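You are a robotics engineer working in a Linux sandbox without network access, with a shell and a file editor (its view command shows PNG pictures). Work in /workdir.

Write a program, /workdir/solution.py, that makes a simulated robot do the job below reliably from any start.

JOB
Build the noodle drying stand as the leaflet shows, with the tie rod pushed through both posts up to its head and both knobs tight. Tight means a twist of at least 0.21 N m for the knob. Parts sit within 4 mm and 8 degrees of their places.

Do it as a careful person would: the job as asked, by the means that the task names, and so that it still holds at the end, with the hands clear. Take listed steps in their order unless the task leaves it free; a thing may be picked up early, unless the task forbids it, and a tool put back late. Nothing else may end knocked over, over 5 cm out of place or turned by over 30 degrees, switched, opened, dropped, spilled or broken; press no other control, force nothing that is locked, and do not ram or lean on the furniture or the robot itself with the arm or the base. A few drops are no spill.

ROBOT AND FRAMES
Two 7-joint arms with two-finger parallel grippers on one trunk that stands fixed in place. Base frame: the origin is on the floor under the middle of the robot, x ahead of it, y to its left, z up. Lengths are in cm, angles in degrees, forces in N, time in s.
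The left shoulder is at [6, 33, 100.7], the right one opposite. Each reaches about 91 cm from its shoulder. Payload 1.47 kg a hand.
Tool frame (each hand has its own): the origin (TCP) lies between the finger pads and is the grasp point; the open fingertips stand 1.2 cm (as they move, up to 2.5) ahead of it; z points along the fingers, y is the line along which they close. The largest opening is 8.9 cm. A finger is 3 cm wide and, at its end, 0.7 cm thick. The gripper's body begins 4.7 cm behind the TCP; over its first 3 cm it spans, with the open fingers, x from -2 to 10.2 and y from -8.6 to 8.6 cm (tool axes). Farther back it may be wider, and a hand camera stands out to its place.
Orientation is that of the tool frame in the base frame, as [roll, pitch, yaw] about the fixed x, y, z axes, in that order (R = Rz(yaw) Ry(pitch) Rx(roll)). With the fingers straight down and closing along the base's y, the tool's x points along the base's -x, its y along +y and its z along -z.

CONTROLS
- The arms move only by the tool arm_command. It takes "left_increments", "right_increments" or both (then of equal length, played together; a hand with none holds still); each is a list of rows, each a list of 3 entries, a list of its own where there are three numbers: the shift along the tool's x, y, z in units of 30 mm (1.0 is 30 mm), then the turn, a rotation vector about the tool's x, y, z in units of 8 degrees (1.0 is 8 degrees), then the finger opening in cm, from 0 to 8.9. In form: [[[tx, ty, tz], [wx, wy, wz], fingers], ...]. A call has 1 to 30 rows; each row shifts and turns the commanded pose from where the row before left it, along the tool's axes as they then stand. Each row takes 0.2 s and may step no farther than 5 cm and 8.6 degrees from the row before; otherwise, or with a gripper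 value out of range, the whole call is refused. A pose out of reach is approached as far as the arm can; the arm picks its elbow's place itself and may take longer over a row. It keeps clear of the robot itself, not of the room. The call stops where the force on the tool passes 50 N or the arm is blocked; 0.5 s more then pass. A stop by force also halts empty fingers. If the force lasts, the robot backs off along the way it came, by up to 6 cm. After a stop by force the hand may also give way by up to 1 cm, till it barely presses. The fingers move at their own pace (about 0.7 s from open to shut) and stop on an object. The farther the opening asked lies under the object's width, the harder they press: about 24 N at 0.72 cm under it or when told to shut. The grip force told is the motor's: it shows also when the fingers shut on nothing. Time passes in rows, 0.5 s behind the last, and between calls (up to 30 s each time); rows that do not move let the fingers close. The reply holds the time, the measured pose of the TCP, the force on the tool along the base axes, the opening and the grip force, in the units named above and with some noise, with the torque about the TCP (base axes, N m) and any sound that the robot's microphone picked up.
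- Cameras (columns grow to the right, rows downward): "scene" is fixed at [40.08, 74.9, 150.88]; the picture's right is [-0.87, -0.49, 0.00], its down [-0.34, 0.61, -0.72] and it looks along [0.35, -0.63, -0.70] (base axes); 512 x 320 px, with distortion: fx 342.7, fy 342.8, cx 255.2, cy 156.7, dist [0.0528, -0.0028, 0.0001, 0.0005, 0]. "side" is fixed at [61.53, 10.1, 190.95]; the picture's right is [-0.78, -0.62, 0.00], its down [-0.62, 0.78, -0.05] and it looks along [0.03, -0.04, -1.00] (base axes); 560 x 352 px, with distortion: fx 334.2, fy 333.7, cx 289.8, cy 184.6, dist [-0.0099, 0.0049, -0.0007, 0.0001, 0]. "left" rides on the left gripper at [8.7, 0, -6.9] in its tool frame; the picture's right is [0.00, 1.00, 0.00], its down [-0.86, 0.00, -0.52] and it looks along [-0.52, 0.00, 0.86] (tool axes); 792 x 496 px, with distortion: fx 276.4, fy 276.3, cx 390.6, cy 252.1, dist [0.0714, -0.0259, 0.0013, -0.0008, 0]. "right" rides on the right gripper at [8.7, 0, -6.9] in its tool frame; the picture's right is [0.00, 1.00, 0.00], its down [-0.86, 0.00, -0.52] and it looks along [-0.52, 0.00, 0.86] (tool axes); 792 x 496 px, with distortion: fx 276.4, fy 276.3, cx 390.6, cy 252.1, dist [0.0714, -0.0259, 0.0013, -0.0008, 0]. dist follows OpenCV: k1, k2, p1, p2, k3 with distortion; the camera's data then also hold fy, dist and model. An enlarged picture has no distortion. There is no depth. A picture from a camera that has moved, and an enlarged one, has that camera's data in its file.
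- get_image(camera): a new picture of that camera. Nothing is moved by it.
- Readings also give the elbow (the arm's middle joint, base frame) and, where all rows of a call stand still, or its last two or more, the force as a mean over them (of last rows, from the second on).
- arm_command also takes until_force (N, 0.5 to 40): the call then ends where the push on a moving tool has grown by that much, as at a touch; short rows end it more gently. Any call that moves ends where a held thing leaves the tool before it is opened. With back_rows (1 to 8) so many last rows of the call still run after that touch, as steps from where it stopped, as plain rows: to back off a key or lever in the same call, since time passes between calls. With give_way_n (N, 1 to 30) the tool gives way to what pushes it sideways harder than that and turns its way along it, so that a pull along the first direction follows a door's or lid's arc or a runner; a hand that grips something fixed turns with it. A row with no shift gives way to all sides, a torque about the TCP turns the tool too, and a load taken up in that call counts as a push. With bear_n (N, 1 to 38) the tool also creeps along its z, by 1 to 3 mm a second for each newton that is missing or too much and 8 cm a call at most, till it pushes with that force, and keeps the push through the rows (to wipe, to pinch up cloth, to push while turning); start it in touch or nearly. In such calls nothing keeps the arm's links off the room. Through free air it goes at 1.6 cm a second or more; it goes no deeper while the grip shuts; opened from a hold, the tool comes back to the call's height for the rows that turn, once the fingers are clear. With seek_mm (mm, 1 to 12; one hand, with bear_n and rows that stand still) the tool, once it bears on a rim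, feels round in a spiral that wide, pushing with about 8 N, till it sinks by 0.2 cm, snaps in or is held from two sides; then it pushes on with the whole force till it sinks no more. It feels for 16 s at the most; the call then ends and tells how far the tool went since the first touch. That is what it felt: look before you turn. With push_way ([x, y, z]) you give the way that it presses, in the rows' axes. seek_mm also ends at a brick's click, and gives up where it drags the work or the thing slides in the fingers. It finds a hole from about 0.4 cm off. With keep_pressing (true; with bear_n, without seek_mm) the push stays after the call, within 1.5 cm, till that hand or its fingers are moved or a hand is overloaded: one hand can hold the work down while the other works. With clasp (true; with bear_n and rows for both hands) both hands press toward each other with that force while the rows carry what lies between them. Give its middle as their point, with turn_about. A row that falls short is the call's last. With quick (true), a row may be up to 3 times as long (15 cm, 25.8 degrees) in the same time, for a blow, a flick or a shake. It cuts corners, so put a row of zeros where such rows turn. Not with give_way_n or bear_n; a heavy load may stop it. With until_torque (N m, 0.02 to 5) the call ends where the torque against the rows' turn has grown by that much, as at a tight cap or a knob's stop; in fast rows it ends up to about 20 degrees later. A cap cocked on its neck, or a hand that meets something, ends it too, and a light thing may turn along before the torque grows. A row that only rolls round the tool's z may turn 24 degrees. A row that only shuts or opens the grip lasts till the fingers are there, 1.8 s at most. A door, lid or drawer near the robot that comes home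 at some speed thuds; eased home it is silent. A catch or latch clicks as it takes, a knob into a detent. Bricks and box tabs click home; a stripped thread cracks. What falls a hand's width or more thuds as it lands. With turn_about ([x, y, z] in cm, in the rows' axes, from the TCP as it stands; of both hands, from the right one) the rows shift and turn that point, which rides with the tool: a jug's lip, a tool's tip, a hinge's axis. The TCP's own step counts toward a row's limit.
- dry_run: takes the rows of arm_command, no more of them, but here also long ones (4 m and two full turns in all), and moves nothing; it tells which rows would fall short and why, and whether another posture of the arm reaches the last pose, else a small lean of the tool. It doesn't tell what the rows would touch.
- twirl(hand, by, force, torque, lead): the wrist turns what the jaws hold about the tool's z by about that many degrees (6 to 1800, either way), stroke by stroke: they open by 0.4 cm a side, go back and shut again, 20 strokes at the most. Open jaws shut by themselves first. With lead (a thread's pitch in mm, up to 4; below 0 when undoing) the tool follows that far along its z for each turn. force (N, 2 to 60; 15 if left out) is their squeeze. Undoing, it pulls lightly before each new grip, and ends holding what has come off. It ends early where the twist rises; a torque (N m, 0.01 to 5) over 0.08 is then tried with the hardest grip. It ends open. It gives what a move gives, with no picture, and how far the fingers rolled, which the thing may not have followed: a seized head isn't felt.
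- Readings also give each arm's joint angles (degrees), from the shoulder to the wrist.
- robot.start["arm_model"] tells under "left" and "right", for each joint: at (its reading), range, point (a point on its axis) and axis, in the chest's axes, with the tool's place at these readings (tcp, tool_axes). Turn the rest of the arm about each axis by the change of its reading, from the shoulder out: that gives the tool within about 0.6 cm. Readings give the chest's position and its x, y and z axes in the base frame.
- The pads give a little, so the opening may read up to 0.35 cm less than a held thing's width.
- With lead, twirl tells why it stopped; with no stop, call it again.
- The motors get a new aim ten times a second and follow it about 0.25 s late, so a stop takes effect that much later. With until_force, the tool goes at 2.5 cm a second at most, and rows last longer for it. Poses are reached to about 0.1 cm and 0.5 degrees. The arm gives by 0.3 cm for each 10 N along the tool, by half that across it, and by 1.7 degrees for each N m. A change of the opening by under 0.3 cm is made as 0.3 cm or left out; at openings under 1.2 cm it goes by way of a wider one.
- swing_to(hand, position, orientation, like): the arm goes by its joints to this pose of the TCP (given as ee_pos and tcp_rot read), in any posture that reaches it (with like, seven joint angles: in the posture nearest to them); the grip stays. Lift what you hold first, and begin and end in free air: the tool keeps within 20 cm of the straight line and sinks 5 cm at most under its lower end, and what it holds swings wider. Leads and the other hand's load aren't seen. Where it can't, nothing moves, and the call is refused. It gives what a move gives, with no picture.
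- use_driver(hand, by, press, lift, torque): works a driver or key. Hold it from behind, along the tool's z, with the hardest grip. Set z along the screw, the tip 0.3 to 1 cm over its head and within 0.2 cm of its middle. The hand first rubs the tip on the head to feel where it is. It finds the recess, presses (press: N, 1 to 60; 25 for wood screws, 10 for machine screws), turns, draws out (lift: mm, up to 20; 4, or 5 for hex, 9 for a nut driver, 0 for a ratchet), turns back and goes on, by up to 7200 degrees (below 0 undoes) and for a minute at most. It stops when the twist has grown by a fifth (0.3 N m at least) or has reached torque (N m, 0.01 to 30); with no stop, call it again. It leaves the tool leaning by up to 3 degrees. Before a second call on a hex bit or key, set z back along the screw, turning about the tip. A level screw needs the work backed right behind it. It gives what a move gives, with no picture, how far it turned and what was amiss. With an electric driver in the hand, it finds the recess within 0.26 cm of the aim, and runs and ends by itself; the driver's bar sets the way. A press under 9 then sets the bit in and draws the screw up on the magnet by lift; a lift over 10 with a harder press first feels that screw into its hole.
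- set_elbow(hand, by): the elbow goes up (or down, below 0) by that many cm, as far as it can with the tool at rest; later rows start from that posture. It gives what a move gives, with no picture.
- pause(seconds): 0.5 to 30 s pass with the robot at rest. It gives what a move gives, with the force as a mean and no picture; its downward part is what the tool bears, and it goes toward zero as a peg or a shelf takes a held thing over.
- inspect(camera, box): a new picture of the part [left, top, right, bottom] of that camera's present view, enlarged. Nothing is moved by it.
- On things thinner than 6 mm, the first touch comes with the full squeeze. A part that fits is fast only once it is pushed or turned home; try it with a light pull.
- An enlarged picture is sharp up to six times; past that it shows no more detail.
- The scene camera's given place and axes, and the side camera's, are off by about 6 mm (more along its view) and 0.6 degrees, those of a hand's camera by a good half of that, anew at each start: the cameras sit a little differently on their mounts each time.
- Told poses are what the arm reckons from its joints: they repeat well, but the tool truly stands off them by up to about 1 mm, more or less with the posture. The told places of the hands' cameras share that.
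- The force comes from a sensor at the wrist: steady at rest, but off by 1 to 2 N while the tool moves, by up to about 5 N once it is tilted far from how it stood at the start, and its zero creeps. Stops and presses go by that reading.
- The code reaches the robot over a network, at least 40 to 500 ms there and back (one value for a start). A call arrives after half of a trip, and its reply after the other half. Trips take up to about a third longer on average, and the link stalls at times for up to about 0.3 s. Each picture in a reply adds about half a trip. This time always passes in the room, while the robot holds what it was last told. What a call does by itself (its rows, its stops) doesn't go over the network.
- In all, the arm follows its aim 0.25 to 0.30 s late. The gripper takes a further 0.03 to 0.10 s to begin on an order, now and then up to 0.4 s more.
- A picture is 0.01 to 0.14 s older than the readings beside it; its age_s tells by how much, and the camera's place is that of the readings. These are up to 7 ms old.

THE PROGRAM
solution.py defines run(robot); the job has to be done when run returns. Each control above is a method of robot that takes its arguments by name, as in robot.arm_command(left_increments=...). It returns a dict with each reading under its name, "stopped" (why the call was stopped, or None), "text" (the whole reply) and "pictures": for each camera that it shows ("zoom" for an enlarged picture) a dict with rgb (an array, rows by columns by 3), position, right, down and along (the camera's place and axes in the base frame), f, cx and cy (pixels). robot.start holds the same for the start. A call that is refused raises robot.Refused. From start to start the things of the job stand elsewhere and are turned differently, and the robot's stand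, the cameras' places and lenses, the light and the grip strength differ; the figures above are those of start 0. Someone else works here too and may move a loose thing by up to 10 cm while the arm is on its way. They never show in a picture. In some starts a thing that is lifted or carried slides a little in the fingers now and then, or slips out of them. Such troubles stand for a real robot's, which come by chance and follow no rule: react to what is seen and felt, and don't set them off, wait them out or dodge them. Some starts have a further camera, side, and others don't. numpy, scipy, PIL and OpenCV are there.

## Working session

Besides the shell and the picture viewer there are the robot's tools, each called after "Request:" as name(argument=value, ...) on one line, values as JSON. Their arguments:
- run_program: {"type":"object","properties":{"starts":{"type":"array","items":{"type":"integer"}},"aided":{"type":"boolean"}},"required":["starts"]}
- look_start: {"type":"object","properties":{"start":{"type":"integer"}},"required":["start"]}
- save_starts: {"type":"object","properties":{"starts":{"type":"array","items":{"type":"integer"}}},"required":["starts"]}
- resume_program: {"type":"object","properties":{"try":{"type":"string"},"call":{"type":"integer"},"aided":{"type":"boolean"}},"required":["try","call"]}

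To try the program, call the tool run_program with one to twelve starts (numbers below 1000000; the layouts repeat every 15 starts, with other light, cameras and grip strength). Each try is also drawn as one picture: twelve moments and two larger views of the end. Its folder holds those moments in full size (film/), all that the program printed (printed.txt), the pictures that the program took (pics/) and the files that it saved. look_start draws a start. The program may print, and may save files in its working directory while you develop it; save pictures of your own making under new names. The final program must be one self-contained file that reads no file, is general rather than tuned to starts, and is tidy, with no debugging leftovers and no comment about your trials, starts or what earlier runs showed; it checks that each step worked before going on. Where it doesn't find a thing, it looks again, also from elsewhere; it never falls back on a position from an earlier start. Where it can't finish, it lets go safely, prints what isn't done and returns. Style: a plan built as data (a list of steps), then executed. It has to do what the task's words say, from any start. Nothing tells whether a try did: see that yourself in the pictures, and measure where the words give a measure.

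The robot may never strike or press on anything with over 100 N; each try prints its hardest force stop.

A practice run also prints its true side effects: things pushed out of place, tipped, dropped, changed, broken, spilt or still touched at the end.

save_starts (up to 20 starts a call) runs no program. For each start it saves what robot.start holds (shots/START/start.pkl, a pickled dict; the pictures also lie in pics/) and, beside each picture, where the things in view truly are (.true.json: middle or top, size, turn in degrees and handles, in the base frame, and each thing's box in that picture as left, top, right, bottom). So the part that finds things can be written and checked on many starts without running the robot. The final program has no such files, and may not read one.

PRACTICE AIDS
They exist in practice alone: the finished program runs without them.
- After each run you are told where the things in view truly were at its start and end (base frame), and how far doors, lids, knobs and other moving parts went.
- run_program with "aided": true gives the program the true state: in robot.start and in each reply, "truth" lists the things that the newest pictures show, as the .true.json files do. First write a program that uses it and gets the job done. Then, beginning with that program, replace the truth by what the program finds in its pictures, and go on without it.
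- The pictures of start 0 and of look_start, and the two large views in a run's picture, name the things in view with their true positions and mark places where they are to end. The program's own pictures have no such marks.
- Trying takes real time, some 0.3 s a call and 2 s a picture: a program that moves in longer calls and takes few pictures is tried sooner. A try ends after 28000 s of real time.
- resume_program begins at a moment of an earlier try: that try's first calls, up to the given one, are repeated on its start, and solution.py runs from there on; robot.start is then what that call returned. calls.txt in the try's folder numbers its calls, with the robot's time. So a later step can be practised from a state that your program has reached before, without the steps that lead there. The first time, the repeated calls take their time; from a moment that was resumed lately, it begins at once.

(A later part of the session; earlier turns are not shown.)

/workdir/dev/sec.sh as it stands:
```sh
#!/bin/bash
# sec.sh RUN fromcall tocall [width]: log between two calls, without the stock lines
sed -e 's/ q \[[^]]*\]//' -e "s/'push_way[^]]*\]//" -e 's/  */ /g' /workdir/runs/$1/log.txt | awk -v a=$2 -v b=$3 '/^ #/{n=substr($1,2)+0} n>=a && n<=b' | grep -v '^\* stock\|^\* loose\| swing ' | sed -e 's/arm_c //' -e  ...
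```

Request:
run_program(starts=[101,102,103,104,105,106], aided=true)

```text
start 101: the program ran to its end; ended at 826 s after 418 calls; force stops 0; side effects: dr knob2 on the floor; picture: runs/034_start101/film.png
truly, at the start (base frame, cm): base board middle [69.5, 2.0, 75.7], turned -93.0 degrees; post middle [67.7, -17.5, 75.1], turned -89.0 degrees; notched bar middle [72.4, -32.4, 75.0], turned -93.0 degrees; post middle [74.1, -25.1, 75.1], turned -77.0 degrees; notched bar middle [71.4, -38.3, 75.0], turned -88.0 degrees; tie rod middle [75.8, -44.5, 75.8], turned -91.0 degrees; drying rod middle [74.6, 45.8, 75.8], turned -85.0 degrees; drying rod middle [75.0, 41.7, 75.8], turned -85.0 degrees; drying rod middle [75.3, 37.5, 75.8], turned -85.0 degrees; drying rod middle [75.7, 33.2, 75.8], turned -85.0 degrees; drying rod middle [76.1, 29.1, 75.8], turned -85.0 degrees; drying rod middle [76.4, 24.9, 75.8], turned -85.0 degrees; flour pan middle [86.2, 2.8, 75.1], turned -95.0 degrees; knob middle [57.6, 5.1, 75.1], turned -77.0 degrees; knob middle [56.1, -5.8, 75.1], turned -89.0 degrees
truly, at the end (base frame, cm): base board middle [69.8, 3.2, 75.7], turned -92.0 degrees; post middle [70.1, 16.2, 86.1], turned -94.0 degrees; notched bar middle [70.2, 16.2, 94.9], turned -94.0 degrees; post middle [69.4, -9.8, 86.1], turned -92.0 degrees; notched bar middle [69.4, -9.8, 94.9], turned -91.0 degrees; tie rod middle [69.7, 2.5, 84.3], turned -2.0 degrees; drying rod middle [74.6, 45.8, 75.8], turned -85.0 degrees; drying rod middle [75.0, 41.7, 75.8], turned -85.0 degrees; drying rod middle [75.3, 37.5, 75.8], turned -85.0 degrees; drying rod middle [75.7, 33.2, 75.8], turned -85.0 degrees; drying rod middle [76.1, 29.1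, 75.8], turned -85.0 degrees; drying rod middle [76.4, 24.9, 75.8], turned -85.0 degrees; flour pan middle [69.9, 3.2, 78.0], turned -91.0 degrees; knob middle [70.1, 16.2, 97.0], turned -25.0 degrees; knob middle [44.2, -17.6, 1.1], turned -172.0 degrees
right knob on its stud: the knob slipped out of the fingers
   at call 360
right knob on its stud: no loose knob is in sight
   at call 376
right knob on its stud: no loose knob is in sight
   at call 390
right knob on its stud: no loose knob is in sight
   at call 404
right knob on its stud: no loose knob is in sight
   at call 418
Not done: right knob on its stud, right knob tight, posts upright, drying rod at -3.6 cm, drying rod at +9.6 cm, drying rod at -6.6 cm, drying rod at +6.6 cm, drying rod at -9.6 cm, drying rod at +3.6 cm, last look, hands clear
end at call 418 t 826 cpu 83

start 102: the program ran to its end; ended at 2203 s after 1118 calls; force stops 0; side effects: none; picture: runs/034_start102/film.png
truly, at the start (base frame, cm): base board middle [69.5, 2.4, 75.7], turned -90.0 degrees; post middle [67.2, -20.0, 75.1], turned -90.0 degrees; notched bar middle [75.1, -31.5, 75.0], turned -86.0 degrees; post middle [68.9, -26.1, 75.1], turned -87.0 degrees; notched bar middle [69.6, -37.8, 75.0], turned -92.0 degrees; tie rod middle [80.7, -45.1, 75.8], turned -79.0 degrees; drying rod middle [74.7, 47.6, 75.8], turned -99.0 degrees; drying rod middle [74.1, 43.5, 75.8], turned -99.0 degrees; drying rod middle [73.4, 39.4, 75.8], turned -99.0 degrees; drying rod middle [72.7, 35.1, 75.8], turned -99.0 degrees; drying rod middle [72.0, 31.1, 75.8], turned -99.0 degrees; drying rod middle [71.3, 26.8, 75.8], turned -99.0 degrees; flour pan middle [85.6, -5.9, 75.1], turned -85.0 degrees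; knob middle [56.4, 8.2, 75.1], turned -109.0 degrees; knob middle [57.4, -8.4, 75.1], turned -98.0 degrees
truly, at the end (base frame, cm): base board middle [69.7, 3.5, 75.7], turned -89.0 degrees; post middle [69.5, 16.5, 86.1], turned -89.0 degrees; notched bar middle [69.5, 16.5, 94.9], turned -90.0 degrees; post middle [69.9, -9.6, 86.1], turned -89.0 degrees; notched bar middle [69.9, -9.6, 94.9], turned -90.0 degrees; tie rod middle [69.7, 2.8, 84.4], turned 1.0 degrees; drying rod middle [66.0, 3.4, 95.5], turned -179.0 degrees; drying rod middle [73.3, 3.6, 95.5], turned -179.0 degrees; drying rod middle [60.1, 3.4, 95.5], turned -179.0 degrees; drying rod middle [76.2, 3.3, 95.5], turned -179.0 degrees; drying rod middle [63.0, 3.5, 95.5], turned -179.0 degrees; drying rod middle [79.4, 3.6, 95.5], turned -179.0 degrees; flour pan middle [69.7, 3.3, 78.0], turned -89.0 degrees; knob middle [69.5, 16.5, 97.0], turned -54.0 degrees; knob middle [69.9, -9.6, 97.0], turned -55.0 degrees
drying rod at +3.6 cm: the rod is off its place by [ 0.59 -0.22 -0.64] cm
   at call 622
drying rod at +6.6 cm: the rod does not go into its place
   at call 693
drying rod at +6.6 cm: the rod is not seen where it should be
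   at call 748
drying rod at +9.6 cm: the rod does not go into its place
   at call 814
drying rod at +9.6 cm: the rod does not go into its place
   at call 905
drying rod at +9.6 cm: the rod does not go into its place
   at call 972
drying rod at +9.6 cm: the rod does not go into its place
   at call 1039
drying rod at +9.6 cm: the rod does not go into its place
   at call 1109
Not done: drying rod at +9.6 cm, drying rod at +6.6 cm, drying rod at +3.6 cm, last look, hands clear
end at call 1118 t 2202 cpu 181

start 103: the program ran to its end; ended at 1759 s after 970 calls; force stops 0; side effects: none; picture: runs/034_start103/film.png
truly, at the start (base frame, cm): base board middle [69.2, 2.3, 75.7], turned -90.0 degrees; post middle [77.5, -19.3, 75.1], turned -81.0 degrees; notched bar middle [72.4, -31.7, 75.0], turned -95.0 degrees; post middle [73.5, -26.1, 75.1], turned -91.0 degrees; notched bar middle [71.3, -36.8, 75.0], turned -90.0 degrees; tie rod middle [69.8, -44.4, 75.8], turned -77.0 degrees; drying rod middle [74.1, 44.9, 75.8], turned -80.0 degrees; drying rod middle [74.9, 40.8, 75.8], turned -80.0 degrees; drying rod middle [75.6, 36.7, 75.8], turned -80.0 degrees; drying rod middle [76.4, 32.5, 75.8], turned -80.0 degrees; drying rod middle [77.1, 28.5, 75.8], turned -80.0 degrees; drying rod middle [77.9, 24.2, 75.8], turned -80.0 degrees; flour pan middle [83.7, 9.1, 75.1], turned -89.0 degrees; knob middle [56.4, 6.9, 75.1], turned -62.0 degrees; knob middle [57.1, -10.1, 75.1], turned -89.0 degrees
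truly, at the end (base frame, cm): base board middle [69.4, 3.6, 75.7], turned -89.0 degrees; post middle [69.1, 16.6, 86.1], turned -89.0 degrees; notched bar middle [69.1, 16.6, 94.9], turned -89.0 degrees; post middle [69.7, -9.4, 86.1], turned -89.0 degrees; notched bar middle [69.7, -9.4, 94.9], turned -88.0 degrees; tie rod middle [69.4, 2.9, 84.3], turned 1.0 degrees; drying rod middle [72.9, 3.8, 95.5], turned -179.0 degrees; drying rod middle [59.9, 3.4, 95.5], turned -179.0 degrees; drying rod middle [75.9, 3.8, 95.5], turned 1.0 degrees; drying rod middle [62.9, 3.5, 95.5], turned -179.0 degrees; drying rod middle [79.0, 3.8, 95.5], turned -179.0 degrees; drying rod middle [65.8, 3.5, 95.5], turned 1.0 degrees; flour pan middle [69.5, 3.6, 78.0], turned -89.0 degrees; knob middle [69.1, 16.6, 97.0], turned -4.0 degrees; knob middle [69.6, -9.4, 97.0], turned -48.0 degrees
drying rod at -3.6 cm: the rod slipped out of the fingers
   at call 488
drying rod at -6.6 cm: the rod slipped out of the fingers
   at call 562
last look, hands clear: something has moved since it was placed
   at call 688
drying rod at +6.6 cm: the rod does not go into its place
   at call 767
drying rod at +3.6 cm: no loose rod is in sight
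   at call 834
drying rod at +3.6 cm: no loose rod is in sight
   at call 852
drying rod at +3.6 cm: no loose rod is in sight
   at call 866
drying rod at +3.6 cm: no loose rod is in sight
   at call 903
drying rod at +3.6 cm: no loose rod is in sight
   at call 966
Not done: drying rod at +3.6 cm, last look, hands clear
end at call 970 t 1759 cpu 187

start 104: the program ran to its end; ended at 1804 s after 841 calls; force stops 0; side effects: none; picture: runs/034_start104/film.png
truly, at the start (base frame, cm): base board middle [70.6, 2.3, 75.7], turned -93.0 degrees; post middle [71.8, -20.8, 75.1], turned -91.0 degrees; notched bar middle [72.2, -31.4, 75.0], turned -87.0 degrees; post middle [72.2, -26.1, 75.1], turned -88.0 degrees; notched bar middle [71.0, -37.6, 75.0], turned -88.0 degrees; tie rod middle [80.3, -47.3, 75.8], turned -81.0 degrees; drying rod middle [74.8, 46.8, 75.8], turned -81.0 degrees; drying rod middle [75.5, 42.8, 75.8], turned -81.0 degrees; drying rod middle [76.1, 38.6, 75.8], turned -81.0 degrees; drying rod middle [76.7, 34.4, 75.8], turned -81.0 degrees; drying rod middle [77.4, 30.3, 75.8], turned -81.0 degrees; drying rod middle [78.0, 26.1, 75.8], turned -81.0 degrees; flour pan middle [86.7, 2.6, 75.1], turned -84.0 degrees; knob middle [58.8, 3.0, 75.1], turned -100.0 degrees; knob middle [56.3, -8.8, 75.1], turned -124.0 degrees
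truly, at the end (base frame, cm): base board middle [71.0, 6.9, 75.7], turned -89.0 degrees; post middle [70.8, 19.9, 86.1], turned -90.0 degrees; notched bar middle [70.8, 19.9, 94.9], turned -90.0 degrees; post middle [71.6, -5.4, 86.2], turned -89.0 degrees; notched bar middle [72.2, -4.8, 95.0], turned -89.0 degrees; tie rod middle [72.1, 6.6, 82.6], turned -1.0 degrees; drying rod middle [74.8, 46.8, 75.8], turned -81.0 degrees; drying rod middle [75.5, 42.8, 75.8], turned -81.0 degrees; drying rod middle [76.1, 38.6, 75.8], turned -81.0 degrees; drying rod middle [76.7, 34.4, 75.8], turned -81.0 degrees; drying rod middle [77.4, 30.3, 75.8], turned -81.0 degrees; drying rod middle [78.0, 26.1, 75.8], turned -81.0 degrees; flour pan middle [71.1, 6.8, 78.0], turned -89.0 degrees; knob middle [70.8, 19.9, 97.0], turned -34.0 degrees; knob middle [72.2, -4.7, 97.1], turned -50.0 degrees
tie rod through the left post: the tie rod is not seen where it should be
   at call 144
tie rod through the left post: the tie rod is not seen where it should be
   at call 180
tie rod through the left post: the tie rod is not seen where it should be
   at call 218
tie rod up to its head: the right hand could not get to [ 68.9 -22.4  84.3]
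   at call 291
tie rod up to its head: the tie rod's head is not seen where it should be
   at call 331
right knob tight: the right hand was stopped: stopped in row 2 (right hand): the held thing left the tool; the commanded pose is now the measured one
   at call 652
right knob tight: the right hand was stopped: stopped in row 2 (right hand): the held thing left the tool; the commanded pose is now the measured one
   at call 691
right knob tight: the right hand was stopped: stopped in row 2 (right hand): the held thing left the tool; the commanded pose is now the measured one
   at call 742
right knob tight: the right hand was stopped: stopped in row 1 (right hand): the held thing left the tool; the commanded pose is now the measured one
   at call 784
right knob tight: the right hand was stopped: stopped in row 2 (right hand): the held thing left the tool; the commanded pose is now the measured one
   at call 836
Not done: right knob tight, posts upright, drying rod at -3.6 cm, drying rod at +9.6 cm, drying rod at -6.6 cm, drying rod at +6.6 cm, drying rod at -9.6 cm, drying rod at +3.6 cm, last look, hands clear
end at call 841 t 1804 cpu 127

start 105: the program ran to its end; ended at 609 s after 297 calls; force stops 0; side effects: none; picture: runs/034_start105/film.png
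truly, at the start (base frame, cm): base board middle [70.9, 2.5, 75.7], turned -87.0 degrees; post middle [67.5, -19.5, 75.1], turned -87.0 degrees; notched bar middle [79.6, -29.6, 75.0], turned -86.0 degrees; post middle [70.1, -24.3, 75.1], turned -91.0 degrees; notched bar middle [74.7, -34.6, 75.0], turned -89.0 degrees; tie rod middle [71.9, -44.0, 75.8], turned -99.0 degrees; drying rod middle [73.2, 44.5, 75.8], turned -97.0 degrees; drying rod middle [72.6, 40.4, 75.8], turned -97.0 degrees; drying rod middle [72.1, 36.3, 75.8], turned -97.0 degrees; drying rod middle [71.5, 32.0, 75.8], turned -97.0 degrees; drying rod middle [71.0, 27.9, 75.8], turned -97.0 degrees; drying rod middle [70.4, 23.7, 75.8], turned -97.0 degrees; flour pan middle [86.5, 4.2, 75.1], turned -89.0 degrees; knob middle [59.0, 15.1, 75.1], turned -80.0 degrees; knob middle [56.8, -1.3, 75.1], turned -95.0 degrees; rod holder middle [71.8, 34.2, 74.9], turned -97.0 degrees
truly, at the end (base frame, cm): base board middle [71.0, 4.0, 75.7], turned -86.0 degrees; post middle [70.0, 17.0, 86.1], turned -86.0 degrees; notched bar middle [70.0, 17.0, 94.9], turned -86.0 degrees; post middle [72.0, -8.9, 86.1], turned -86.0 degrees; notched bar middle [74.7, -34.6, 75.0], turned -89.0 degrees; tie rod middle [71.1, 3.5, 84.3], turned 4.0 degrees; drying rod middle [73.2, 44.5, 75.8], turned -97.0 degrees; drying rod middle [72.6, 40.4, 75.8], turned -97.0 degrees; drying rod middle [72.1, 36.3, 75.8], turned -97.0 degrees; drying rod middle [71.5, 32.0, 75.8], turned -97.0 degrees; drying rod middle [71.0, 27.9, 75.8], turned -97.0 degrees; drying rod middle [70.4, 23.7, 75.8], turned -97.0 degrees; flour pan middle [71.2, 3.9, 78.0], turned -86.0 degrees; knob middle [59.0, 15.1, 75.1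], turned -80.0 degrees; knob middle [56.8, -1.3, 75.1], turned -95.0 degrees
right bar: there is no room for the left hand to watch from
   at call 241
right bar: there is no room for the left hand to watch from
   at call 255
right bar: there is no room for the left hand to watch from
   at call 269
right bar: there is no room for the left hand to watch from
   at call 283
right bar: there is no room for the left hand to watch from
   at call 297
Not done: right bar, left knob on its stud, left knob tight, right knob on its stud, right knob tight, posts upright, drying rod at -3.6 cm, drying rod at +9.6 cm, drying rod at -6.6 cm, drying rod at +6.6 cm, drying rod at -9.6 cm, drying rod at +3.6 cm, last look, hands clear
end at call 297 t 609 cpu 90

start 106: the program ran to its end; ended at 615 s after 307 calls; force stops 0; side effects: none; picture: runs/034_start106/film.png
truly, at the start (base frame, cm): base board middle [70.9, -0.9, 75.7], turned -88.0 degrees; post middle [73.4, -21.2, 75.1], turned -88.0 degrees; notched bar middle [71.2, -32.0, 75.0], turned -93.0 degrees; post middle [71.0, -27.2, 75.1], turned -89.0 degrees; notched bar middle [65.4, -38.7, 75.0], turned -87.0 degrees; tie rod middle [70.2, -47.3, 75.8], turned -101.0 degrees; drying rod middle [69.6, 47.3, 75.8], turned -88.0 degrees; drying rod middle [69.8, 43.2, 75.8], turned -88.0 degrees; drying rod middle [69.9, 39.0, 75.8], turned -88.0 degrees; drying rod middle [70.1, 34.7, 75.8], turned -88.0 degrees; drying rod middle [70.2, 30.6, 75.8], turned -88.0 degrees; drying rod middle [70.4, 26.3, 75.8], turned -88.0 degrees; flour pan middle [86.7, 11.2, 75.1], turned -87.0 degrees; knob middle [58.2, 6.5, 75.1], turned -77.0 degrees; knob middle [58.9, -2.9, 75.1], turned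 -103.0 degrees
truly, at the end (base frame, cm): base board middle [71.0, 0.2, 75.7], turned -87.0 degrees; post middle [70.4, 13.2, 86.1], turned -87.0 degrees; notched bar middle [70.4, 13.2, 94.9], turned -87.0 degrees; post middle [71.7, -12.8, 86.1], turned -87.0 degrees; notched bar middle [65.4, -38.7, 75.0], turned -87.0 degrees; tie rod middle [71.1, -0.5, 84.3], turned 3.0 degrees; drying rod middle [69.6, 47.3, 75.8], turned -88.0 degrees; drying rod middle [69.8, 43.2, 75.8], turned -88.0 degrees; drying rod middle [69.9, 39.0, 75.8], turned -88.0 degrees; drying rod middle [70.1, 34.7, 75.8], turned -88.0 degrees; drying rod middle [70.2, 30.6, 75.8], turned -88.0 degrees; drying rod middle [70.4, 26.3, 75.8], turned -88.0 degrees; flour pan middle [71.1, 0.2, 78.0], turned -87.0 degrees; knob middle [58.2, 6.5, 75.1], turned -77.0 degrees; knob middle [58.9, -2.9, 75.1], turned -103.0 degrees
right post: the post slipped out of the fingers
   at call 89
right bar: there is no room for the left hand to watch from
   at call 251
right bar: there is no room for the left hand to watch from
   at call 265
right bar: there is no room for the left hand to watch from
   at call 279
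right bar: there is no room for the left hand to watch from
   at call 293
right bar: there is no room for the left hand to watch from
   at call 307
Not done: right bar, left knob on its stud, left knob tight, right knob on its stud, right knob tight, posts upright, drying rod at -3.6 cm, drying rod at +9.6 cm, drying rod at -6.6 cm, drying rod at +6.6 cm, drying rod at -9.6 cm, drying rod at +3.6 cm, last look, hands clear
end at call 307 t 615 cpu 89
```

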